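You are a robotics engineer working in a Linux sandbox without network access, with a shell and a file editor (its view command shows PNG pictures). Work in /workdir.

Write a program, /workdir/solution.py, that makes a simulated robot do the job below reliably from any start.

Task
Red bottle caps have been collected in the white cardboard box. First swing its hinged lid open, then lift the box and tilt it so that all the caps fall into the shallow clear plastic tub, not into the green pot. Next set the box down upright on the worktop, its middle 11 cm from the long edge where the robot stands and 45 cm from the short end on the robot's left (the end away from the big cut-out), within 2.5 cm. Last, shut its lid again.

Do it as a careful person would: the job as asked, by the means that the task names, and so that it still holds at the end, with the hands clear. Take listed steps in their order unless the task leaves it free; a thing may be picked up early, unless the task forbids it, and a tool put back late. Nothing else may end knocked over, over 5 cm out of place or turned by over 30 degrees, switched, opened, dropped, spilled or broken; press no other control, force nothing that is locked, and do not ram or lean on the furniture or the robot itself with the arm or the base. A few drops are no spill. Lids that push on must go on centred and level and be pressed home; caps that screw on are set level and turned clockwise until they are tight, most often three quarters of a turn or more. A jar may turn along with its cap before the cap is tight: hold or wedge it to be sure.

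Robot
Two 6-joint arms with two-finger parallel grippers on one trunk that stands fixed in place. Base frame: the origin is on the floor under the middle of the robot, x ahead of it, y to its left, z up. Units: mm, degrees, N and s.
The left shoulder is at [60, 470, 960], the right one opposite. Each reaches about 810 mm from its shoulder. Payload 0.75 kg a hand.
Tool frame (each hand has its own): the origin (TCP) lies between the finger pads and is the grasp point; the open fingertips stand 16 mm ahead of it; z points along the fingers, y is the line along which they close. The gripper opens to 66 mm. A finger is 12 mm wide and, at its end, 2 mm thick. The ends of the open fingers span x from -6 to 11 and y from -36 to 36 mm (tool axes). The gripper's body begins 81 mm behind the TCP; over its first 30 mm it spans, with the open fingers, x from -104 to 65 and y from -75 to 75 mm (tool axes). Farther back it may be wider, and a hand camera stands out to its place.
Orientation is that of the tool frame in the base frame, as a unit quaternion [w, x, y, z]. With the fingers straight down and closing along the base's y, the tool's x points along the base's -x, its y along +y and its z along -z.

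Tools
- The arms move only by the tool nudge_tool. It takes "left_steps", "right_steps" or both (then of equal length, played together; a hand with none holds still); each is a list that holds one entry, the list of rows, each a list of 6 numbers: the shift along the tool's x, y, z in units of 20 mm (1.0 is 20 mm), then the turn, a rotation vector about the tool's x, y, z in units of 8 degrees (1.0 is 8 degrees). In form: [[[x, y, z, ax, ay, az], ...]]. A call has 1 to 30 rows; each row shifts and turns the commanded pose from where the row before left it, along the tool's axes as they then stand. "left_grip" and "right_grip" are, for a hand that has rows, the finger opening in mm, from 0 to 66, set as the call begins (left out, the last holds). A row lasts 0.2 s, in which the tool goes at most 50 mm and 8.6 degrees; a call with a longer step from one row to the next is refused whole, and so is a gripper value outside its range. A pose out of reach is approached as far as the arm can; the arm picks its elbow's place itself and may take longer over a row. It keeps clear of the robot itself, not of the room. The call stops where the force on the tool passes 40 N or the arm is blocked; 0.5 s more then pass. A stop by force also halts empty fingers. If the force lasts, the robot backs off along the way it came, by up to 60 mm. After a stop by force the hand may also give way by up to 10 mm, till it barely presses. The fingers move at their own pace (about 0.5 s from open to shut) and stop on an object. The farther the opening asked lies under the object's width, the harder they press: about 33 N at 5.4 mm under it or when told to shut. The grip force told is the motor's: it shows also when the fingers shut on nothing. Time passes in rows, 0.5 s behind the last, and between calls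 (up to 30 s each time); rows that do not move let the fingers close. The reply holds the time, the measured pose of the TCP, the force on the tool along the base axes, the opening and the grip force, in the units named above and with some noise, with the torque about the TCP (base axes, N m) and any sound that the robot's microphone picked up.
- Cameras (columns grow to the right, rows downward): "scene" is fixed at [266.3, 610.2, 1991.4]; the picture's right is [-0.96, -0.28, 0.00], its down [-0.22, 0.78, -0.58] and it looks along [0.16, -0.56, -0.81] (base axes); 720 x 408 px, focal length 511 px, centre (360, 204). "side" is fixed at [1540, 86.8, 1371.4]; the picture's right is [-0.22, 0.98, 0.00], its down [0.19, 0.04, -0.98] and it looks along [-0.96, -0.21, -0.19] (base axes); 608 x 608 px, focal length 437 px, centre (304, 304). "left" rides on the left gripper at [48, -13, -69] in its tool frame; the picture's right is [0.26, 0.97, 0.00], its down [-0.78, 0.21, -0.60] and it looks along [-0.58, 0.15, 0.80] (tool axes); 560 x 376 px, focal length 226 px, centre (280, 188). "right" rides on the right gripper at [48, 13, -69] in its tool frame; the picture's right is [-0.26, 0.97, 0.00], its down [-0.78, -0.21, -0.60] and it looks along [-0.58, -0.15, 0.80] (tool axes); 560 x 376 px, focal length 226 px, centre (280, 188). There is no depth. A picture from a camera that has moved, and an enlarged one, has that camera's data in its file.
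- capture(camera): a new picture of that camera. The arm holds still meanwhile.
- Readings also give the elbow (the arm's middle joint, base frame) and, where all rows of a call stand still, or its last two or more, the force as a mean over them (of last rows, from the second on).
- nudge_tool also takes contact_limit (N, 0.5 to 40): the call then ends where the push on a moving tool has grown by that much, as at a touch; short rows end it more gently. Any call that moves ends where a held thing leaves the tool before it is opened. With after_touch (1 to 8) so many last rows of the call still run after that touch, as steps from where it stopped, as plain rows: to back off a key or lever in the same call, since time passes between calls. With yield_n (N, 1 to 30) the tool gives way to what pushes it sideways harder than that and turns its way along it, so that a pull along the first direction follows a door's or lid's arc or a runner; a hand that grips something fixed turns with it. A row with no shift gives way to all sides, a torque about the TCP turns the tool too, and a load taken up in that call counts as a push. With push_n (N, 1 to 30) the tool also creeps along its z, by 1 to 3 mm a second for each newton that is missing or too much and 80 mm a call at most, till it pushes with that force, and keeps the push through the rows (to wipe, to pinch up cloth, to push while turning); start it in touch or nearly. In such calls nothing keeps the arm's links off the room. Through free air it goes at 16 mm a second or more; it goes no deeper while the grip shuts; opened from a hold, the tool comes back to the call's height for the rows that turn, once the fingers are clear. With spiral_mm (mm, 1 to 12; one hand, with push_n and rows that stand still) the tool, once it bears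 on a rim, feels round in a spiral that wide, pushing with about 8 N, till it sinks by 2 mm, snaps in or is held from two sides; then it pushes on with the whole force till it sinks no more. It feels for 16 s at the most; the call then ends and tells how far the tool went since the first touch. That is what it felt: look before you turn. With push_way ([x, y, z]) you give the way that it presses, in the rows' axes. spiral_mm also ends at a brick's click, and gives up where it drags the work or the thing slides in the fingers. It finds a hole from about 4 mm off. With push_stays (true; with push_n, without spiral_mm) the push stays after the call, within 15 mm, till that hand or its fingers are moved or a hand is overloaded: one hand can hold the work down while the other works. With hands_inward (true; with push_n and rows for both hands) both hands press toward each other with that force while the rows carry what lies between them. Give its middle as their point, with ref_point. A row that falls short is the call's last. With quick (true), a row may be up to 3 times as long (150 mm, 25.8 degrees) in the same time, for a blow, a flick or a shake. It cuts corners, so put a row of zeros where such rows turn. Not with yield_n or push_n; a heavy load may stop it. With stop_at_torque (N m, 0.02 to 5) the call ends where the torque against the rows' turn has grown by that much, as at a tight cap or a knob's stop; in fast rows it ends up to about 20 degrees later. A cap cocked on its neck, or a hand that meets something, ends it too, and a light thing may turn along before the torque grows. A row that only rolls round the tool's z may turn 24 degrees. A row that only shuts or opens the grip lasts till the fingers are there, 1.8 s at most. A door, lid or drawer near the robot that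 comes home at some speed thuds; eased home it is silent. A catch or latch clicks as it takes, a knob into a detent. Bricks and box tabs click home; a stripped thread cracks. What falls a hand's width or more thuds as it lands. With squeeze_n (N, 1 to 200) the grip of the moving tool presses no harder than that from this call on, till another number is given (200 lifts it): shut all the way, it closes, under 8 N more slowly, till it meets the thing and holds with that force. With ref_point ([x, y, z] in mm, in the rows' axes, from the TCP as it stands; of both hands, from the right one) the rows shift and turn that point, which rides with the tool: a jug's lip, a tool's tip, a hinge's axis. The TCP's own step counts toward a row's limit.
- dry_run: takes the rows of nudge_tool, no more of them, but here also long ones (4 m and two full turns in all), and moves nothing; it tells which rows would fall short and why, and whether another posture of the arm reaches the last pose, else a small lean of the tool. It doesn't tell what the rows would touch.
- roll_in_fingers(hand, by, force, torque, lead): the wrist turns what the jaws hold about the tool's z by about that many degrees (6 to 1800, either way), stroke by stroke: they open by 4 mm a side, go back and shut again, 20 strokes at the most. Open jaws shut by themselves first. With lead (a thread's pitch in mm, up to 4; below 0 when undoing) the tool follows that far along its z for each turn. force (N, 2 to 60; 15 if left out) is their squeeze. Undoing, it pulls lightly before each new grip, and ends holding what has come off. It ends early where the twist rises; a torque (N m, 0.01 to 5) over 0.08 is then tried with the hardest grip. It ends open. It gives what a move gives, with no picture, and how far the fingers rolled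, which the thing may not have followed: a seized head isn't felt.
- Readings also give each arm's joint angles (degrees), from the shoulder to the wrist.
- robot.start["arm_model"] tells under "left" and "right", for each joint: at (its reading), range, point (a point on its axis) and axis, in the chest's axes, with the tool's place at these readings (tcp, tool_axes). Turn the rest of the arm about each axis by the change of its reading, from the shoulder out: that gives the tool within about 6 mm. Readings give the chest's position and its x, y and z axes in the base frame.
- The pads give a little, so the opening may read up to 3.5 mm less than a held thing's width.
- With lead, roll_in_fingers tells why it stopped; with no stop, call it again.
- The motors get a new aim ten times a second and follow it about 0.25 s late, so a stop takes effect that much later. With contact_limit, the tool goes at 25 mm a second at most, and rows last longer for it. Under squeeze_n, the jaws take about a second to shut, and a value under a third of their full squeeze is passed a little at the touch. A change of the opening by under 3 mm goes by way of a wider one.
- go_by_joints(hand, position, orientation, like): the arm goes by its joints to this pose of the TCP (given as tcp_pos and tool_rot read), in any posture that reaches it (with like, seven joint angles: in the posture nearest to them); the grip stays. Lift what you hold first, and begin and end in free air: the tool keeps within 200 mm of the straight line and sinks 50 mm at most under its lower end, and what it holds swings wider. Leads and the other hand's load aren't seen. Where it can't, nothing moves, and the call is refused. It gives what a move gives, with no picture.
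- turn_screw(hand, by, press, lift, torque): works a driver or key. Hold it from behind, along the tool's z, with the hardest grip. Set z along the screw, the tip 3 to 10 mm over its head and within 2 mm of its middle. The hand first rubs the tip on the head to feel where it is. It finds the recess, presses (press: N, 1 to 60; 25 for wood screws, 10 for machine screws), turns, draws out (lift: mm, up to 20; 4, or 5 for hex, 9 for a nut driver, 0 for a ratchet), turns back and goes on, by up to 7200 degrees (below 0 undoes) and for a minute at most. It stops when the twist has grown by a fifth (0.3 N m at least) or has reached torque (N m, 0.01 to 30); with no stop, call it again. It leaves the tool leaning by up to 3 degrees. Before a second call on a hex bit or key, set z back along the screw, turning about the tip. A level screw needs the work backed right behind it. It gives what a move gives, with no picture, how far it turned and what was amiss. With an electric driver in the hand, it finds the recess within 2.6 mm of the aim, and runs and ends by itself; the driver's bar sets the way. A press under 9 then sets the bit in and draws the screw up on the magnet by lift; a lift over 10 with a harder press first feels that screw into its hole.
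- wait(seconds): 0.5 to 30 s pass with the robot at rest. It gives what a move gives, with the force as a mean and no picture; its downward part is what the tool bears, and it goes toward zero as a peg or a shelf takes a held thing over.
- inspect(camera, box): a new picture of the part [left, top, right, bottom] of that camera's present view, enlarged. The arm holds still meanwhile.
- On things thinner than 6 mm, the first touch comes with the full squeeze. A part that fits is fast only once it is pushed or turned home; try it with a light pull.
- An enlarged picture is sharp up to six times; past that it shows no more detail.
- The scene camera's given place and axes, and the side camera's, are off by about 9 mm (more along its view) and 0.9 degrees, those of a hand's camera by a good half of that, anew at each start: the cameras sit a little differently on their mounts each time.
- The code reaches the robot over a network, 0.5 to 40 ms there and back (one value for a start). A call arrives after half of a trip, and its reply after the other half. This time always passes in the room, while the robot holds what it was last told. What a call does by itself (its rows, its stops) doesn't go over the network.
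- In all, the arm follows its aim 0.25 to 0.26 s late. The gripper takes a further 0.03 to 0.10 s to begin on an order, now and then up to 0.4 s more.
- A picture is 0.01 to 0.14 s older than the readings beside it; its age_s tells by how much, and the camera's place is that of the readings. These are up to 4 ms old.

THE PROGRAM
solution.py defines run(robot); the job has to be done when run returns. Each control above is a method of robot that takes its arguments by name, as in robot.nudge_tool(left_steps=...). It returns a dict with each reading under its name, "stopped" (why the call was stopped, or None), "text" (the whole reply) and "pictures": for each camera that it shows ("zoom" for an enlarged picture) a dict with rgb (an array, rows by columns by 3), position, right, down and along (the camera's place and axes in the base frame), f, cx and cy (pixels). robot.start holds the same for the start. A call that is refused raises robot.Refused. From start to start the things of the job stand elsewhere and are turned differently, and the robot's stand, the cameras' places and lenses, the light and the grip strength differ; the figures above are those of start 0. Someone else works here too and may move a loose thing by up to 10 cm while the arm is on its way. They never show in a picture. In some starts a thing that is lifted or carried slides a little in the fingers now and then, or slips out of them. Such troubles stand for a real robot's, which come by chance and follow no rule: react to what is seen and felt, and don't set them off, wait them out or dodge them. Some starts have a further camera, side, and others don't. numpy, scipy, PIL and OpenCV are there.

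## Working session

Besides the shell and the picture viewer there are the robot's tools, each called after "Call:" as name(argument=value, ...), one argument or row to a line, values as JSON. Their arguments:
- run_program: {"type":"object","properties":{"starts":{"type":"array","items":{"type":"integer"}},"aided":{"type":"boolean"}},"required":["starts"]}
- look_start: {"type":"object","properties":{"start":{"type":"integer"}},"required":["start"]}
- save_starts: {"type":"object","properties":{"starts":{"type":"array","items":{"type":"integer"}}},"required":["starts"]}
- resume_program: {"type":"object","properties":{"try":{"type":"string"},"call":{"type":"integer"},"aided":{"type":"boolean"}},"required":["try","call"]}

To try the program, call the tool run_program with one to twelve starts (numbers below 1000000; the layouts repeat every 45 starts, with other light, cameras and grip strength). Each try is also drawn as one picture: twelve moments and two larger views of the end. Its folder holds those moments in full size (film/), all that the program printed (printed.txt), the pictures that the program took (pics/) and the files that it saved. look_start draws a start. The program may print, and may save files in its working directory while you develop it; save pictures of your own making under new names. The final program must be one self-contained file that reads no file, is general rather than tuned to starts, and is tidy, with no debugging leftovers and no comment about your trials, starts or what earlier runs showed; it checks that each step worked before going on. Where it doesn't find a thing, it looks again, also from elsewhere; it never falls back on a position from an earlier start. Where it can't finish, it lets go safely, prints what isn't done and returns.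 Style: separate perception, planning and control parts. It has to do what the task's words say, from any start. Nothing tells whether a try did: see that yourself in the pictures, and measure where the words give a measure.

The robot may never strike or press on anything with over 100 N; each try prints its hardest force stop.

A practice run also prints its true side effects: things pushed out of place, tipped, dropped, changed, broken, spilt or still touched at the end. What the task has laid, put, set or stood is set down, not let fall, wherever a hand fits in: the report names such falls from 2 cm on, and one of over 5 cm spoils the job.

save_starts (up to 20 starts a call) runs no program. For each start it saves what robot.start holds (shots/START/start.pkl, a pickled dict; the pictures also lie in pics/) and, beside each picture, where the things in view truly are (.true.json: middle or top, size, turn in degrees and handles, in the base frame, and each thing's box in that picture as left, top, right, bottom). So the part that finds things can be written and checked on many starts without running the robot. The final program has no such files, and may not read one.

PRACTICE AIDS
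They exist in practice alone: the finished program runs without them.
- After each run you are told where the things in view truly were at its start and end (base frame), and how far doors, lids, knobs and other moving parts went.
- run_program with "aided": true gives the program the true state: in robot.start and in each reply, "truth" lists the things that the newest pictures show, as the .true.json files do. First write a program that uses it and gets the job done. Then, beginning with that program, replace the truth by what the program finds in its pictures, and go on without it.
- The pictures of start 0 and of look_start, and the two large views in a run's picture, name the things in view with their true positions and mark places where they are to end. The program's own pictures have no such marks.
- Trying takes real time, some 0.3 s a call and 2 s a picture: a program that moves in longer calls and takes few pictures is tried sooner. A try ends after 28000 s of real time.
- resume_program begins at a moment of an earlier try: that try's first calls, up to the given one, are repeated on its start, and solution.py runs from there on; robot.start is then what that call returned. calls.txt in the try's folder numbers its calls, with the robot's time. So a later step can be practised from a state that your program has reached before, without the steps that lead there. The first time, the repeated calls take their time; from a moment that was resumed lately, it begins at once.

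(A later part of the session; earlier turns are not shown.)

```bash
cd /workdir && cat src/h_job.py
```

```text
# ---------------------------------------------------------------- the job

NEAR_YAWS = np.arange(-24, 25, 8)


class Job:
    """What is known of the things, and the steps that work on them. One arm at a time leaves its place of rest."""

    def __init__(self, robot):
        self.robot = robot
        self.arms = {hand: Arm(robot, hand) for hand in HANDS}
        self.models = [arm.model for arm in self.arms.values()]
        self.eyes, self.arm = Eyes(robot, self.arms), self.arms["right"]
        self.box = self.tub = self.near = self.left = None
        self.lid, self.lid_clear, self.full, self.pours, self.obstacles = 0.0, True, True, 0, []
        self.carrying = self.hold = None
        self.failures = collections.Counter()

    # ---- room

    def blocks(self, hand, with_box=True):
        other = next(arm for arm in self.arms.values() if arm.hand != hand)
        blocks = [MAST, *self.obstacles, *other.model.blocks(other.home + other.model.offsets)]
        if self.box is None:
            return blocks + [WORK_AREA]
        return blocks + [tub_block(self.tub)] + [body_block(self.box), lid_block(self.box, self.lid)] * with_box

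    def surroundings(self):
        return {hand: self.blocks(hand, with_box=False) for hand in HANDS}

    def rest(self):
        if np.abs(self.arm.aim - self.arm.home).max() > 0.5:
            self.arm.go(self.arm.home + self.arm.model.offsets, self.blocks(self.arm.hand))

    def go(self, hand, posture, **options):
        if hand != self.arm.hand:
            self.rest()
            self.arm = self.arms[hand]
        self.arm.go(posture, self.blocks(hand), **options)

    # ---- looking

    def tour(self, hand, target, count, **options):
        """Views of a place from the hand's camera, in postures that are unlike each other."""
        postures = viewpoints(self.arms[hand].model, target, self.blocks(hand), **options)[0]
        for posture in spread_out(postures, self.arms[hand].planned, count):
            try:
                self.go(hand, posture)
            except NoWay:
                continue
            yield self.eyes.look(hand)

    def overviews(self):
        """One view of the worktop after another, from ever further places."""
        self.rest()
        for camera in self.eyes.fixed:
            yield self.eyes.look(camera)
        for hand, model in zip(HANDS, self.models):
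            for view in self.tour(hand, np.array([520.0, 80.0 * model.outward, TABLE_Z]), 3, distances=(480, 560)):
                yield self.eyes.look("scene")
                yield view

    def first_sight(self):
        """(x, y, yaw) of the shut box and of the tub, roughly."""
        box = None
        for view in self.overviews():
            if box is None:
                box, sure = find_shut_box(view)
                box = box if sure > 0.95 else None
            if box is not None:
                tub, sure = find_tub_beside(view, standing(box))
                if sure > 0.5:
                    return np.array([box, tub])
        raise Trouble("the box or the tub is nowhere to be seen")

    def survey(self):
        """Find the things and the worktop's edges, and learn how cameras and joints are off."""
        found = self.first_sight()
        self.box, self.tub = standing(found[0]), standing(found[1])
        box_middle, tub_middle = apply(self.box, (0, 0, 50)), apply(self.tub, (0, 0, 25))
        views = self.eyes.close_ups(box_middle, 190) + self.eyes.close_ups(tub_middle, 160)
        views += [*self.tour("right", box_middle, 6), *self.tour("left", box_middle, 6), *self.tour("left", tub_middle, 3)]
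        if np.abs(self.first_sight() - found)[:, :2].max() > 6:
            raise Upset("the things were moved while they were being measured")
        box, tub, met = self.eyes.rig.adjust(views, *found)
        self.box, self.tub = standing(box), standing(tub)
        for camera in ("scene", *HANDS):
            if sum(share > 0.35 for view, share in zip(views, met[0]) if view.camera == camera) < (3 if camera in HANDS else 1):
                raise Upset(f"the views of the {camera} camera do not agree")
        views = [view for view, share in zip(views, met.max(0)) if share > 0.25]
        views += [self.eyes.look(camera) for camera in self.eyes.fixed]
        self.near, self.left, clear = find_worktop(views, self.box, self.tub)
        if clear < 0.12:
            raise Upset("the worktop's edges are not clear")
        self.obstacles = find_obstacles(views, self.near, self.left, [body_block(self.box), tub_block(self.tub)])

    def find_box(self, lids=None, by_hand=True, more=()):
        """Measure the standing box and its lid anew; gives how far it is from where it was thought to be."""
        before, lids, wide = self.box, lids or (self.lid,), False
        for _ in range(4):
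            radius, within, yaws = (430, 260, np.arange(-180, 180, 10)) if wide else (220, 126, NEAR_YAWS)
            views = self.eyes.close_ups(apply(self.box, (-20 * (max(lids) > 90), 0, 70)), radius) + list(more)
            views += [self.eyes.look(self.arm.hand)] if by_hand else []
            seen = locate_box(views, self.box, lids, within, yaws)
            found, shift = seen.met.max() > 0.3, np.linalg.norm((seen.frame - self.box)[:3, 3])
            if found:
                self.box, self.lid, self.lid_clear = seen.frame, seen.lid, seen.lead > 12
            if found and shift < 40 and not wide:
                return apart(before, self.box)
            if wide and not found:
                break
            wide = not found
        raise Lost("the box is not to be seen standing upright")

    def look_over(self, lids=None):
        """Find the box; while it is hidden or the lid's angle is in doubt, add views from further places."""
        views, found = [], False
        for view in itertools.chain([None], self.tour(self.arm.hand, apply(self.box, (-30, 0, 110)), 3, rises=(25, 40, 55))):
            views += [view] if view else []
            try:
                self.find_box(lids, by_hand=not views, more=views)
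            except Lost:
                continue
            found = True
            if self.lid_clear:
                break
        if not found:
            raise Lost("the box is not to be seen standing upright from any side")

    def find_tub(self, held=None):
        """Measure the tub anew; gives how far it is from where it was thought to be."""
        before = self.tub
        views = self.eyes.close_ups(apply(self.tub, (0, 0, 25)), 220)
        for view in views:
            hide_box(view, self.box if held is None else held, self.lid)
        tub, met = locate_tub(views, numbers_of(self.tub), 126, NEAR_YAWS)
        old, new = (evidence(views, tub_edges(6.0), frame[None], 1.5)[0] for frame in (self.tub, standing(tub)))
        if new > old + 12 and met.max() > 0.25:
            self.tub = standing(tub)
        return apart(before, self.tub)

    @property
    def held_box(self):
        return self.arm.tcp @ inverse(self.hold)

    def find_held_box(self):
        """Measure how the box now sits in the fingers; gives its frame."""
        expected = self.held_box
        if not self.arm.pinching:
            raise Upset("the fingers are empty")
        views = self.eyes.close_ups(apply(expected, (-20, 0, 70)), 220)
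        views += [self.eyes.look(self.arm.hand)] if len(views) < 2 else []
        seen = locate_held_box(views, expected, self.hold, self.lid)
        if seen.met.max() > 0.25:
            self.hold, self.lid = inverse(seen.frame) @ self.arm.tcp, seen.lid
        return self.held_box

    def caps_left(self):
        """Look into the standing box until all of its floor has been seen."""
        unseen, middle = np.ones(len(FLOOR), bool), apply(self.box, (0, 0, 40))
        views = self.eyes.close_ups(middle, 150)
        for _ in range(4):
            for view in views:
                red, seen = red_inside(view, self.box, self.lid)
                if red > 60:
                    return True
                unseen &= ~seen
            blocks = {hand: self.blocks(hand) for hand in HANDS}
            hand, posture = best_look_inside(self.models, self.arm.hand, self.arm.planned, self.box, self.lid, unseen, blocks)
            if hand is None:
                break
            self.go(hand, posture)
            views = [self.eyes.look(hand)]
        return False

    def check_caps(self):
        """Raise unless there are caps in the tub and none on the worktop around it."""
        self.find_tub()
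        views = self.eyes.close_ups(apply(self.tub, (0, 0, 10)), 260)
        for view in views:
            hide_box(view, self.box, self.lid)
        inside, outside = red_around(views[0], self.tub, self.near, self.left)
        if outside > 250 or inside < 150:
            raise Trouble("not all the caps have landed in the tub")

    # ---- the lid

    def come_up(self, model, poses, gap):
        """Go to the first two poses and look again; gives the poses anew, or None if the box has been moved far."""
        on_box, lid = inverse(self.box) @ poses, self.lid
        self.go(model.hand, model.joints(poses[0]), grip=gap)
        self.arm.trace(poses[1], mm=18)
        self.arm.settle()
        if self.find_box() < 12 and (abs(self.lid - lid) < 8 or not self.lid_clear):
            self.lid = self.lid if self.lid_clear else lid
            return self.box @ on_box
        self.arm.trace(poses[0])
        self.look_over()
        return None

    def swing(self, stroke):
        if stroke.model is None:
            raise Trouble("neither arm can get at the lid")
        poses = self.come_up(stroke.model, stroke.poses, 0.0)
        if poses is not None:
            self.arm.trace(poses[1:WAY_IN], mm=12)
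            self.arm.settle(1.2)
            self.arm.trace(poses[WAY_IN - 1:-1], mm=11, degrees=4, free=False)
            self.arm.trace(poses[-1])
            self.look_over((stroke.end, self.lid))

    def shove(self, cost_now):
        """Slide or turn the box on the worktop if that makes the work clearly easier; tells whether it was tried."""
        shove = plan_shove(self.models, self.box, self.round_lid, self.near, self.surroundings(), self.planner(), self.full)
        if shove.cost >= cost_now - 0.5:
            return False
        poses = self.come_up(shove.model, shove.poses, 0.0)
        if poses is not None:
            self.arm.trace(poses[1:], mm=8, free=False)
            self.box = shove.box
            self.look_over()
        return True

    @property
    def round_lid(self):
        return 5 * round(self.lid / 5) if self.lid > 3 else 0

    def open_lid(self):
        misses = 0
        for _ in range(12):
            if self.lid > OPEN_ENOUGH:
                return
            stroke, lid = plan_opening(self.models, self.box, self.round_lid, self.surroundings()), self.lid
            if stroke.cost + misses > 2.8 and self.shove(stroke.cost + misses + self.planner().plan(self.box, self.full).cost):
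                misses = 0
                continue
            self.swing(stroke)
            misses += self.lid < lid + 10
        raise Trouble("the lid does not stay open")

    def closing(self):
        return plan_stroke(self.models, self.box, min(LID_OPEN, self.round_lid + 5), 0, self.surroundings())

    def shut_lid(self):
        """Swing the lid shut, as long as the box stands at its place."""
        for _ in range(4):
            if self.lid < 3 or self.off_aim > TOLERANCE:
                return
            self.swing(self.closing())
        raise Trouble("the lid does not stay shut")

    # ---- the box

    @property
    def aim(self):
        return np.array([self.near + FROM_LONG_EDGE - NEARER_BY, self.left - FROM_SHORT_END])

    @property
    def off_aim(self):
        return np.linalg.norm(self.box[:2, 3] - self.aim)

    def at_aim(self, leeway):
        return np.linalg.norm((self.box[:2, 3] - self.aim) / AIM_WITHIN) < leeway

    def planner(self):
        blocks, things = self.surroundings(), self.obstacles + [tub_block(self.tub)]
        goals = on_table(*self.aim, YAWS)
        goals = goals[stand_room(goals, things) > 4]
        costs = np.array([plan_stroke(self.models, goal, LID_OPEN, 0, blocks).cost + askew(goal) for goal in goals])
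        if not np.isfinite(costs).any():
            raise Trouble("the box's place is not free")
        lid = self.round_lid if self.lid > OPEN_ENOUGH else 140
        stops = free_stands(self.box, self.aim, self.near, things)
        return CarryPlanner(self.models, lid, self.tub, goals, costs, stops, blocks, self.failures)

    def pick_up(self, carry):
        """Pinch a wall and lift; False if the box had been moved meanwhile."""
        approach = self.come_up(carry.model, self.box @ carry.grip.approach, GRIP_GAP)
        if approach is None:
            return False
        self.carrying = carry
        self.arm.trace(approach[1:], mm=12)
        self.arm.settle(1.5)
        self.arm.set_gap(0.0)
        self.hold = carry.grip.hold
        self.arm.trace(shifted(approach[-1], CARRY_HEIGHT * UP), mm=12)
        self.arm.settle(3.0)
        self.find_held_box()
        return True

    def carry_to(self, tool):
        """Take the held box to where the tool has this pose; False if there is no free way."""
        model, blocks = self.arm.model, self.blocks(self.arm.hand, with_box=False)
        for room in (25.0, 12.0):
            path = carry_route(model, self.hold, self.arm.planned, model.joints(tool), blocks, room)
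            if path is not None:
                self.arm.follow(path, mm=20, degrees=5.5)
                self.arm.settle(3.0)
                return True
        return False

    def bring_over_tub(self):
        """Choose how to pour with the box as it now sits in the fingers, and go to where the tilting begins."""
        blocks = self.blocks(self.arm.hand, with_box=False)
        for slack in (0.0, SLACK):
            for _, pour, _ in pour_choices(self.arm.model, self.hold, self.tub, blocks, slack=slack):
                if self.carry_to(pour_poses(self.tub, *pour)[0] @ self.hold):
                    return pour
        raise Upset("the tub is out of reach with this grip")

    def tip_out(self):
        """Tilt the box over the tub. Up to where caps might slide, see that box and tub are where they should be."""
        self.find_tub(self.held_box)
        for _ in range(4):
            boxes, steady = pour_poses(self.tub, *self.bring_over_tub()), True
            for tilted in boxes[[0, 2]]:
                self.arm.trace(tilted @ self.hold, mm=15, degrees=4)
                held = self.find_held_box()
                steady = self.find_tub(held) < 8 and apart(held, tilted) < 30
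                if not steady:
                    break
            tools = boxes @ self.hold
            if steady and self.arm.model.path_ease(self.arm.model.joints(tools)) > -2 * SLACK:
                self.pours += 1
                self.arm.trace(tools[2:], mm=10, degrees=2)
                if self.pours > 1:
                    self.arm.trace(shifted(tools[-1], np.outer([12, 0] * 4, UP)), free=False)
                self.robot.wait(seconds=1.5)
                self.arm.trace(tools[::-1], mm=18, degrees=5)
                return
            self.level()
        raise Upset("the box does not come to rest over the tub")

    def level(self):
        """Tip the held box back about its lip, so that nothing falls out."""
        tool = self.arm.model.tcp(self.arm.planned)
        box = tool @ inverse(self.hold)
        excess = np.degrees(np.arccos(box[2, 2])) - TILTS[0]
        if excess > 5:
            R = rotation(excess * unit(np.cross(box[:3, 2], UP)))
            pivot = min(apply(box, [(BOX_HALF, side * BOX_HALF, BOX_HEIGHT) for side in (-1, 1)]), key=lambda p: p[2])
            self.arm.trace(between(tool, pose(R, pivot - R @ pivot + 35 * UP) @ tool, 30, 10), mm=15, degrees=4)

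    def set_down(self):
        """Set the held box on the first of the planned stands that the arm can bring it to, and let go."""
        self.find_held_box()
        for stand in self.carrying.ends:
            poses = landing(self.arm.model, self.carrying.grip, self.hold, stand)
            if poses is not None and stand_room(stand, [tub_block(self.tub)]) > 2 and self.carry_to(poses[0]):
                break
        else:
            raise Upset("there is no place within reach for the box")
        for height in (10, 0):
            self.find_held_box()
            anew = landing(self.arm.model, self.carrying.grip, self.hold, stand)
            poses = poses if anew is None else anew
            if height:
                self.arm.trace(shifted(poses[1], height * UP), mm=10)
                self.arm.settle(1.2)
        self.arm.trace([poses[1], shifted(poses[2], -2 * UP)], mm=4, free=False)
        self.box = stand
        self.release()

    def release(self):
        way = self.box @ self.carrying.grip.approach[::-1]
        way = shifted(self.arm.model.tcp(self.arm.planned), (way - way[0])[:, :3, 3])
        self.arm.set_gap(GRIP_GAP)
        self.hold = self.carrying = None
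        self.arm.trace(way, mm=14, free=False)
        self.look_over()

    def carry(self):
        self.find_tub()
        carry = self.planner().plan(self.box, self.full)
        if carry.cost > 5 and self.shove(carry.cost):
            return
        if carry.model is None:
            raise Trouble("neither arm can carry the box")
        if self.pick_up(carry):
            if carry.pour is not None:
                self.tip_out()
            self.set_down()

    def empty_box(self):
        for _ in range(10):
            if self.lid < 85:
                self.open_lid()
            if self.pours and not self.caps_left():
                self.full = False
                return
            self.open_lid()
            self.carry()
        raise Trouble("caps stay in the box")

    def place_box(self):
        for leeway in (1.0, 1.0, 1.15, 1.15, 1.3, 1.3, 1.3):
            if self.at_aim(leeway) and (self.lid < 3 or self.closing().model):
                return
            self.open_lid()
            self.carry()
        if self.off_aim > TOLERANCE:
            raise Trouble("the box does not get to its place")

    def finish(self):
        """Shut the lid and draw back. A box that has left its place meanwhile is opened, put back and shut again."""
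        for leeway in (1.3, 1.3, 1.5, 1.7):
            self.shut_lid()
            self.rest()
            self.find_box(by_hand=False)
            if self.at_aim(leeway) and self.lid < 3:
                return
            self.place_box()
        self.shut_lid()
        self.rest()
        raise Trouble(f"the box keeps leaving its place and stands {self.off_aim:.0f} mm off")

    # ---- when something goes wrong

    def recover(self):
        """Set down what is held, or draw the hand back and find where the box has got to."""
        if self.carrying is not None:
            self.failures[grip_name(self.carrying.model, self.carrying.grip)] += 0.4
        if self.hold is not None:
            self.arm.set_gap(0.0)
            if self.arm.pinching:
                self.level()
                self.set_down()
                return
            hinge = self.held_box[:3, 1]
            self.box = on_table(*apply(self.held_box, (0, 0, 50))[:2], np.degrees(np.arctan2(-hinge[0], hinge[1])))
        self.hold = self.carrying = None
        if self.near is not None:
            self.arm.rise(60)
            self.look_over((self.lid, 0 if self.lid > 60 else 140))

    def attempt(self, step, tries=6):
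        for number in range(tries):
            try:
                if number:
                    self.recover()
                return step()
            except Upset:
                if number == tries - 1:
                    raise

    def lower(self):
        """With no better place left, let a box that is still held down onto the worktop where it is."""
        if self.hold is not None:
            drop = apply(self.held_box, load_points((self.round_lid,)))[:, 2].min() - TABLE_Z
            self.arm.trace(shifted(self.arm.tcp, -drop * UP), mm=8, free=False)
            self.arm.set_gap(GRIP_GAP)
            self.hold = None
            self.arm.rise(70)

    def let_go(self):
        for action in [self.recover, self.lower] * (self.hold is not None) + [self.rest]:
                action()


def run(robot):
    job = Job(robot)
    steps = [("find the things", job.survey), ("open the lid", job.open_lid), ("pour the caps out", job.empty_box),
             ("set the box down at its place", job.place_box), ("shut the lid", job.finish),
             ("see every cap in the tub", job.check_caps)]
    for number, (_, step) in enumerate(steps):
        try:
            job.attempt(step)
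        except Exception as trouble:
            job.let_go()
            print(f"Not done: {', '.join(name for name, _ in steps[number:])} ({trouble}).")
            return
    print("Done: the caps are in the tub, and the box stands shut at its place.")
```

```bash
cd /workdir && cat src/a_head.py src/b_see.py
```

```text
"""Open the box, pour the caps into the tub, set the box down at its place and shut it.

Parts: geometry, perception, planning, control and the job itself. Units: mm and degrees.
"""
import collections
import contextlib
import functools
import itertools

import cv2
import numpy as np
from scipy.optimize import least_squares
from scipy.spatial.transform import Rotation

TABLE_Z = 920.0
BOX_HALF, BOX_HEIGHT, WALL = 75.0, 98.0, 3.0
LID_LENGTH, LID_HALF_THICK, HINGE_Z, LID_OPEN = 156.0, 1.5, 100.0, 150.0
TUB_RIM, TUB_FOOT, TUB_HEIGHT = (80.0, 60.0, 25.0), (68.0, 48.0, 18.0), 50.0
FROM_LONG_EDGE, FROM_SHORT_END, TOLERANCE = 110.0, 450.0, 25.0
# The box is aimed this much nearer to the long edge, and accepted so close to that aim that it stays within tolerance.
NEARER_BY, AIM_WITHIN = 18.5, (3.5, 8.0)
FLOOR = np.array([(x, y, 18.0) for x in np.linspace(-50, 50, 5) for y in np.linspace(-50, 50, 5)])
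HANDS = ("right", "left")
UP = np.array([0.0, 0.0, 1.0])


class Trouble(Exception):
    """A step could not be done."""


class Upset(Trouble):
    """A move did not go as planned; the step may be tried again."""


class NoWay(Upset):
    """No free way was found; nothing has moved."""


class Lost(Upset):
    """A thing is not where it was looked for."""


# ---------------------------------------------------------------- geometry

def unit(v):
    v = np.asarray(v, float)
    return v / np.linalg.norm(v, axis=-1, keepdims=True)


def turn(axis, degrees):
    """Rotation matrices about the axis 0, 1 or 2; degrees may be an array."""
    a = np.radians(degrees)
    i, j = (axis + 1) % 3, (axis + 2) % 3
    R = np.zeros(np.shape(a) + (3, 3))
    R[..., axis, axis] = 1
    R[..., i, i] = R[..., j, j] = np.cos(a)
    R[..., j, i] = np.sin(a)
    R[..., i, j] = -np.sin(a)
    return R


def rotation(vector):
    return Rotation.from_rotvec(vector, degrees=True).as_matrix()


def rotation_vector(R):
    return Rotation.from_matrix(R).as_rotvec(degrees=True)


def pose(R=None, p=(0, 0, 0)):
    R = np.eye(3) if R is None else R
    T = np.zeros(np.broadcast_shapes(R.shape[:-2], np.shape(p)[:-1]) + (4, 4))
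    T[..., :3, :3], T[..., :3, 3], T[..., 3, 3] = R, p, 1
    return T


def inverse(T):
    Rt = np.swapaxes(T[..., :3, :3], -1, -2)
    return pose(Rt, -(Rt @ T[..., :3, 3:])[..., 0])


def apply(T, points):
    """Points (n, 3) or one point through one pose, or points (n, 3) through a stack of poses."""
    moved = np.asarray(points, float) @ np.swapaxes(T[..., :3, :3], -1, -2)
    return moved + (T[:3, 3] if T.ndim == 2 else T[..., None, :3, 3])


def shifted(T, by):
    return pose(T[..., :3, :3], T[..., :3, 3] + by)


def on_table(x, y, yaw):
    x, y, yaw = np.broadcast_arrays(x, y, yaw)
    return pose(turn(2, yaw), np.stack([x, y, np.full(x.shape, TABLE_Z)], -1))


def heading(T):
    return np.degrees(np.arctan2(T[1, 0], T[0, 0]))


def apart(A, B, lever=100.0):
    """How far two poses are apart, for points this far from their origin."""
    step = inverse(A) @ B
    return np.linalg.norm(step[:3, 3]) + lever * np.radians(np.linalg.norm(rotation_vector(step[:3, :3])))


def axes_from(z, y):
    """Axes with the given z and with y as near to the given one as can be."""
    z = unit(z)
    x = unit(np.cross(y, z))
    return np.stack([x, np.cross(z, x), z], -1)


def between(A, B, mm, degrees):
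    """Poses from just after A up to B, in steps no longer than given."""
    spin = rotation_vector(A[:3, :3].T @ B[:3, :3])
    shift = B[:3, 3] - A[:3, 3]
    n = max(1, int(np.ceil(max(np.linalg.norm(shift) / mm, np.linalg.norm(spin) / degrees))))
    part = np.arange(1, n + 1)[:, None] / n
    return pose(A[:3, :3] @ rotation(part * spin), A[:3, 3] + part * shift)


def lid_pose(angle):
    """The lid's frame in the box's. The box's x runs from the hinge to the lip, its z up from its foot."""
    return pose(turn(1, -np.asarray(angle, float)), (-BOX_HALF, 0, HINGE_Z))


class Block:
    """A cuboid between two corners of its own frame."""

    def __init__(self, frame, low, high):
        self.frame, self.low, self.high = frame, np.array(low, float), np.array(high, float)

    def distance(self, points):
        """Signed distance of points; below zero inside."""
        local = (points - self.frame[:3, 3]) @ self.frame[:3, :3]
        out = np.maximum(self.low - local, local - self.high)
        return np.linalg.norm(np.maximum(out, 0), axis=-1) + np.minimum(out.max(-1), 0)

    def hides(self, eye, points, shrink=0.4):
        """Which points lie behind this block, seen from the eye."""
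        back = inverse(self.frame)
        start = apply(back, eye)
        ray = apply(back, points) - start + 1e-9
        a, b = (self.low + shrink - start) / ray, (self.high - shrink - start) / ray
        enter, leave = np.minimum(a, b).max(-1), np.maximum(a, b).min(-1)
        return (enter < leave) & (enter < 1) & (leave > 0)


def body_block(box):
    return Block(box, (-BOX_HALF, -BOX_HALF, 0), (BOX_HALF, BOX_HALF, BOX_HEIGHT))


def lid_block(box, angle):
    return Block(box @ lid_pose(angle), (0, -BOX_HALF, -LID_HALF_THICK), (LID_LENGTH, BOX_HALF, LID_HALF_THICK))


# ---------------------------------------------------------------- perception: pictures and edge models

def sample(image, uv):
    """Bilinear values of an image at pixel places of any shape."""
    flat = uv.reshape(-1, 2).astype(np.float32) - 0.5
    count, width = len(flat), 1024
    grid = np.zeros((count // width + 1, width, 2), np.float32)
    grid.reshape(-1, 2)[:count] = flat
    values = cv2.remap(image, grid, None, cv2.INTER_LINEAR, borderMode=cv2.BORDER_REPLICATE)
    return values.reshape((-1,) + image.shape[2:])[:count].reshape(uv.shape[:-1] + image.shape[2:])


class View:
    """A picture with its camera's pose, as given and as corrected, and a mask of what the arms hide."""

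    def __init__(self, picture, camera=None, read_angles=None, gaps=None):
        self.rgb, self.camera, self.read_angles, self.gaps = np.asarray(picture["rgb"]), camera, read_angles, gaps
        axes = np.stack([picture["right"], picture["down"], picture["along"]], -1)
        self.pose = self.given = pose(Rotation.from_matrix(axes).as_matrix(), np.asarray(picture["position"], float))
        self.mask = np.zeros(self.rgb.shape[:2], np.float32)
        self.f, self.centre = picture["f"], np.array([picture["cx"], picture["cy"]])
        self.size = np.array(self.rgb.shape[1::-1])
        self.white = np.log(self.rgb.astype(np.float32).mean(2) + 25)
        self._slopes = {}

    def project(self, points, camera=None):
        camera = self.pose if camera is None else camera
        local = (points - camera[:3, 3]) @ camera[:3, :3]
        return self.centre + self.f * local[..., :2] / np.maximum(local[..., 2:], 1.0)

    def shows(self, uv, margin=2):
        return ((uv > margin) & (uv < self.size - margin)).all(-1) & (sample(self.mask, uv) < 0.5)

    def hide_hull(self, points):
        """Mask the hull of these points."""
        if ((points - self.pose[:3, 3]) @ self.pose[:3, 2]).min() > 0:
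            cv2.fillConvexPoly(self.mask, cv2.convexHull(np.clip(self.project(points), -9000, 9000).astype(np.int32)), 1.0)

    def hide_balls(self, centres, radii):
        for centre, radius in zip(centres, radii):
            depth = (centre - self.pose[:3, 3]) @ self.pose[:3, 2]
            if depth > 2 * radius:
                place = np.clip(self.project(centre), -9000, 9000).astype(int)
                cv2.circle(self.mask, tuple(place.tolist()), int(self.f * radius / depth) + 1, 1.0, -1)

    def pixels_per_mm(self, point):
        return self.f / np.linalg.norm(point - self.pose[:3, 3])

    def slope(self, blur):
        """The brightness gradient, scaled so that a sharp step gives its height."""
        if blur not in self._slopes:
            soft = cv2.GaussianBlur(self.white, (0, 0), blur)
            gradient = np.stack([cv2.Sobel(soft, -1, 1, 0), cv2.Sobel(soft, -1, 0, 1)], -1)
            self._slopes[blur] = gradient * np.float32(2.5 * np.hypot(blur, 0.8) / 8)
        return self._slopes[blur]


class Edges:
    """Points on a thing's edges, each with the edge's way and the normals of the two faces that meet there.

    sheet is, for the points on a thin sheet, its normal: seen edge-on, all edges of a sheet are one line and count as one.
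    """

    def __init__(self, rows, blocks=(), sheet=None):
        self.points, self.ways, self.face_a, self.face_b = np.swapaxes(np.asarray(rows, float), 0, 1)
        self.blocks, self.sheet = blocks, np.zeros_like(self.points) if sheet is None else sheet

    def seen(self, eye):
        """For an eye (or a stack of eyes) in the thing's frame: each point's weight, 0 if hidden, and if it is on the outline."""
        sight = unit(eye[..., None, :] - self.points)
        a, b = (sight * self.face_a).sum(-1) > 0.01, (sight * self.face_b).sum(-1) > 0.01
        visible = a | b
        for block in self.blocks:
            visible &= ~block.hides(eye, self.points)
        broad = np.where(self.sheet.any(-1), np.clip(3 * np.abs((sight * self.sheet).sum(-1)), 0.2, 1), 1)
        return visible * broad * np.where(a ^ b, 1.0, 0.5), a ^ b

    def in_picture(self, view, frame):
        """Pixel places of the points, and the outward normals of the edges there."""
        uv = view.project(apply(frame, self.points))
        way = view.project(apply(frame, self.points + self.ways)) - uv
        out = view.project(apply(frame, self.points + self.face_a + self.face_b)) - uv
        normal = unit(way[..., ::-1] * [1, -1] + 1e-9)
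        return uv, normal * np.where((normal * out).sum(-1, keepdims=True) < 0, -1, 1)


def block_edges(block, step):
    rows = []
    for along in range(3):
        i, j = (along + 1) % 3, (along + 2) % 3
        length = block.high[along] - block.low[along]
        if length < 20:
            continue
        for side_i, side_j in itertools.product((-1, 1), repeat=2):
            for t in np.linspace(4, length - 4, max(2, round(length / step))):
                row = np.zeros((4, 3))
                row[0] = block.low
                row[0, along] += t
                row[0, i] = block.high[i] if side_i > 0 else block.low[i]
                row[0, j] = block.high[j] if side_j > 0 else block.low[j]
                row[1, along], row[2, i], row[3, j] = 1, side_i, side_j
                rows.append(row)
    rows = np.array(rows) @ block.frame[:3, :3].T
    rows[:, 0] += block.frame[:3, 3]
    return rows


@functools.cache
def box_edges(angle, step=6.0):
    """The box with its lid at this angle."""
    body, lid = body_block(np.eye(4)), lid_block(np.eye(4), angle)
    walls, cover = block_edges(body, step), block_edges(lid, step)
    if angle < 5:
        walls = walls[walls[:, 0, 2] < BOX_HEIGHT - 1]
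    else:
        walls = walls[(walls[:, 0, 2] < BOX_HEIGHT - 1) | (walls[:, 0, 0] > 1 - BOX_HALF)]
        cover = cover[apply(inverse(lid.frame), cover[:, 0])[:, 0] > 1]
    sheet = np.repeat([np.zeros(3), lid.frame[:3, 2] * (angle >= 5)], [len(walls), len(cover)], axis=0)
    return Edges(np.concatenate([walls, cover]), (body, lid), sheet)


@functools.cache
def plain_box_edges(step):
    """The shut box without its lip, the same from all four sides."""
    return Edges(block_edges(Block(np.eye(4), (-BOX_HALF, -BOX_HALF, 0), (BOX_HALF, BOX_HALF, HINGE_Z + LID_HALF_THICK)), step))


@functools.cache
def tub_edges(step):
    rows = []
    lean = (TUB_RIM[0] - TUB_FOOT[0]) / TUB_HEIGHT
    for (a, b, radius), z, cap in ((TUB_RIM, TUB_HEIGHT, UP), (TUB_FOOT, 0.0, -UP)):
        ring = []
        for quarter, (sx, sy) in enumerate(((1, 1), (-1, 1), (-1, -1), (1, -1))):
            for angle in np.linspace(90 * quarter, 90 * quarter + 90, 10):
                ring.append(np.array([sx * (a - radius), sy * (b - radius), z]) + turn(2, angle)[:, 0] * radius)
        ring = np.array(ring + ring[:1])
        run = np.concatenate([[0], np.cumsum(np.linalg.norm(np.diff(ring, axis=0), axis=1))])
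        for s in np.arange(0.5, run[-1] - 0.5, step):
            here, ahead = (np.array([np.interp(t, run, c) for c in ring.T]) for t in (s, s + 0.5))
            way = unit(ahead - here)
            rows.append([here, way, cap, unit(np.cross(way, UP) - lean * UP)])
    return Edges(rows)


def edge_strengths(view, edges, frames, blur):
    """For a stack of frames: how clear each edge point is in the picture (0 to 1), its weight and whether it is shown."""
    eyes = apply(inverse(frames), view.pose[None, :3, 3])[:, 0]
    weight, outline = edges.seen(eyes.mean(0) if edges.blocks else eyes)
    uv, normal = edges.in_picture(view, frames)
    slope = sample(view.slope(blur), uv)
    fall = -(slope * normal).sum(-1)
    lengthwise = np.abs(slope[..., 0] * normal[..., 1] - slope[..., 1] * normal[..., 0])
    strength = np.where(outline & (fall < 0), 0.4, 1.0) * np.tanh(np.maximum(np.abs(fall) - lengthwise, 0) / 0.15)
    return strength, weight, view.shows(uv)


def edge_support(view, edges, frames, blur):
    """How well the picture bears out the edges at each of a stack of frames, from 0 to 1."""
    strength, weight, shown = edge_strengths(view, edges, frames, blur)
    return (strength * weight * shown).sum(-1) / weight.sum(-1)


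def evidence(views, edges, frames, soft):
    """The edge points that the views bear out, less those that they should and don't; soft is the blur in mm."""
    total = 0.0
    for view in views:
        blur = float(np.clip(np.round(soft * view.pixels_per_mm(frames[0, :3, 3])), 1, 8))
        strength, weight, shown = edge_strengths(view, edges, frames, blur)
        total = total + ((strength - 0.3) * weight * shown).sum(-1)
    return total


def match_edges(view, edges, frame, reach):
    """For each edge point in sight: where the picture has its edge, within reach pixels across it."""
    weight, outline = edges.seen(apply(inverse(frame), view.pose[:3, 3]))
    uv, normal = edges.in_picture(view, frame)
    keep = (weight > 0) & view.shows(uv, 4)
    uv, normal, outline = uv[keep], normal[keep], outline[keep]
    across = np.arange(-reach - 1, reach + 1.01, 0.5)
    way = normal[:, ::-1] * [1, -1]
    places = uv[:, None, None] + across[:, None, None] * normal[:, None, None]
    places = places + np.arange(-3, 4, 1.5)[:, None] * way[:, None, None]
    slope = sample(view.slope(1.0), places).mean(2)
    fall = -(slope * normal[:, None]).sum(-1)
    height = np.maximum(np.abs(fall) - np.abs((slope * way[:, None]).sum(-1)), 0)
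    height *= np.where(outline[:, None] & (fall < 0), 0.4, 1.0)
    height *= view.shows(places[:, :, 2])
    peak = np.zeros_like(height, bool)
    peak[:, 1:-1] = (height[:, 1:-1] > height[:, :-2]) & (height[:, 1:-1] >= height[:, 2:])
    merit = peak * np.sqrt(np.minimum(height, 0.5)) * np.exp(-0.7 * (across / reach) ** 2)
    best, row = np.clip(merit.argmax(1), 1, len(across) - 2), np.arange(len(uv))
    before, top, after = height[row, best - 1], height[row, best], height[row, best + 1]
    offset = across[best] + np.clip(0.25 * (after - before) / np.maximum(2 * top - before - after, 1e-6), -0.5, 0.5)
    weight = weight[keep] * np.tanh(top / 0.1) * (merit.max(1) > 0)
    return edges.points[keep], uv + offset[:, None] * normal, normal, weight


def fit_edges(sights, expected, spread, reaches, start=None):
    """Fit numbers, each expected within about its spread, to sights (view, edges, place), place(numbers) being a frame.

    reaches are the widths searched in turn, in mm. Gives the numbers and, for each sight, the share of edges met.
    """
    numbers, prior = np.array(expected if start is None else start, float), 1 / np.square(spread)
    for reach in reaches:
        matches = []
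        for view, edges, place in sights:
            pixels = reach * view.pixels_per_mm(apply(place(numbers), (0, 0, 50)))
            matches.append((view, place, max(0.7, 0.25 * pixels), *match_edges(view, edges, place(numbers), max(2.0, pixels))))

        def misses(x):
            return np.concatenate([((view.project(apply(place(x), points)) - found) * normal).sum(-1) / scale
                                   for view, place, scale, points, found, normal, _ in matches])

        weight, miss = np.concatenate([m[-1] for m in matches]), misses(numbers)
        jacobian = np.stack([(misses(numbers + d) - miss) / 0.01 for d in 0.01 * np.eye(len(numbers))], -1)
        for _ in range(6):
            trust = 0.15 * weight / (1 + miss ** 2)
            numbers = numbers - np.linalg.solve(jacobian.T @ (trust[:, None] * jacobian) + np.diag(prior),
                                                jacobian.T @ (trust * miss) + prior * (numbers - expected))
            miss = misses(numbers)
    met = np.split(weight / (1 + miss ** 2), np.cumsum([len(m[-1]) for m in matches])[:-1])
    return numbers, np.array([share.sum() / (len(share) + 10) for share in met])


def standing(numbers):
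    return on_table(*numbers[:3])


def displaced(numbers):
    return pose(rotation(numbers[3:6]), numbers[:3])


# ---------------------------------------------------------------- perception: finding the things

def pale_spots(view, z, step, size):
    """Places of the work area at this height where the picture is pale and colourless, with how pale it is."""
    x, y = np.meshgrid(np.arange(230.0, 800.0, step), np.arange(-520.0, 520.0, step))
    spots = np.stack([x.ravel(), y.ravel(), np.full(x.size, z)], -1)
    around = np.array([(i, j, 0) for i in (-size, 0, size) for j in (-size, 0, size)])
    uv = view.project(spots[:, None] + around)
    colour = sample(cv2.GaussianBlur(view.rgb.astype(np.float32), (0, 0), 1.5), uv)
    inside = view.shows(uv).all(1)
    pale = np.sort(colour.min(-1), 1)[:, 2]
    keep = inside & (pale > 0.6 * np.percentile(pale[inside], 99))
    return spots[keep], pale[keep] / np.percentile(pale[inside], 99)


def search(view, edges, spots, bonus, yaws, count):
    """The best few distinct (x, y, yaw) of a thing that stands on the worktop."""
    scores = np.stack([edge_support(view, edges, on_table(spots[:, 0], spots[:, 1], yaw), 1.5) for yaw in yaws], 1)
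    best, found = scores.max(1) + bonus, []
    while len(found) < count and best.max() > 0:
        i = best.argmax()
        found.append((spots[i, 0], spots[i, 1], yaws[scores[i].argmax()]))
        best[np.linalg.norm(spots - spots[i], axis=1) < 20] = 0
    return found


def smoothness(view, frame, half, z):
    """1 for a blank face of this half width at this height of the frame, toward 0 for a patterned one."""
    grid = np.linspace(-half, half, 12)
    uv = view.project(apply(frame, [(a, b, z) for a in grid for b in grid]))
    return float(np.exp(-np.linalg.norm(sample(view.slope(1.5), uv), axis=-1).mean() / 0.06))


def find_shut_box(view):
    """(x, y, yaw but for quarter turns) of the shut box and how sure that is."""
    spots, pale = pale_spots(view, TABLE_Z + HINGE_Z, 8.0, 45.0)
    fine, found = plain_box_edges(8.0), []
    for start in search(view, plain_box_edges(30.0), spots, 0.3 * pale, np.arange(-45.0, 45.0, 6.0), 6):
        numbers, _ = fit_edges([(view, fine, standing)], start, (15, 15, 8), (8, 5))
        frame = on_table(*numbers)
        found.append((edge_support(view, fine, frame[None], 1.5)[0] + 0.5 * smoothness(view, frame, 60, HINGE_Z), numbers))
    sure, numbers = max(found, key=lambda f: f[0], default=(0.0, None))
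    return numbers, sure


def find_tub_beside(view, box):
    """(x, y, yaw) of the tub and how sure that is."""
    spots, pale = pale_spots(view, TABLE_Z + 25, 7.0, 25.0)
    keep = body_block(box).distance(spots) > 45
    fine, found = tub_edges(6.0), []
    for start in search(view, tub_edges(22.0), spots[keep], 0.2 * pale[keep], np.arange(0.0, 180.0, 9.0), 6):
        numbers, _ = fit_edges([(view, fine, standing)], start, (15, 15, 10), (8, 5))
        found.append((edge_support(view, fine, on_table(*numbers)[None], 1.0)[0], numbers))
    sure, numbers = max(found, key=lambda f: f[0], default=(0.0, None))
    return numbers, sure
```

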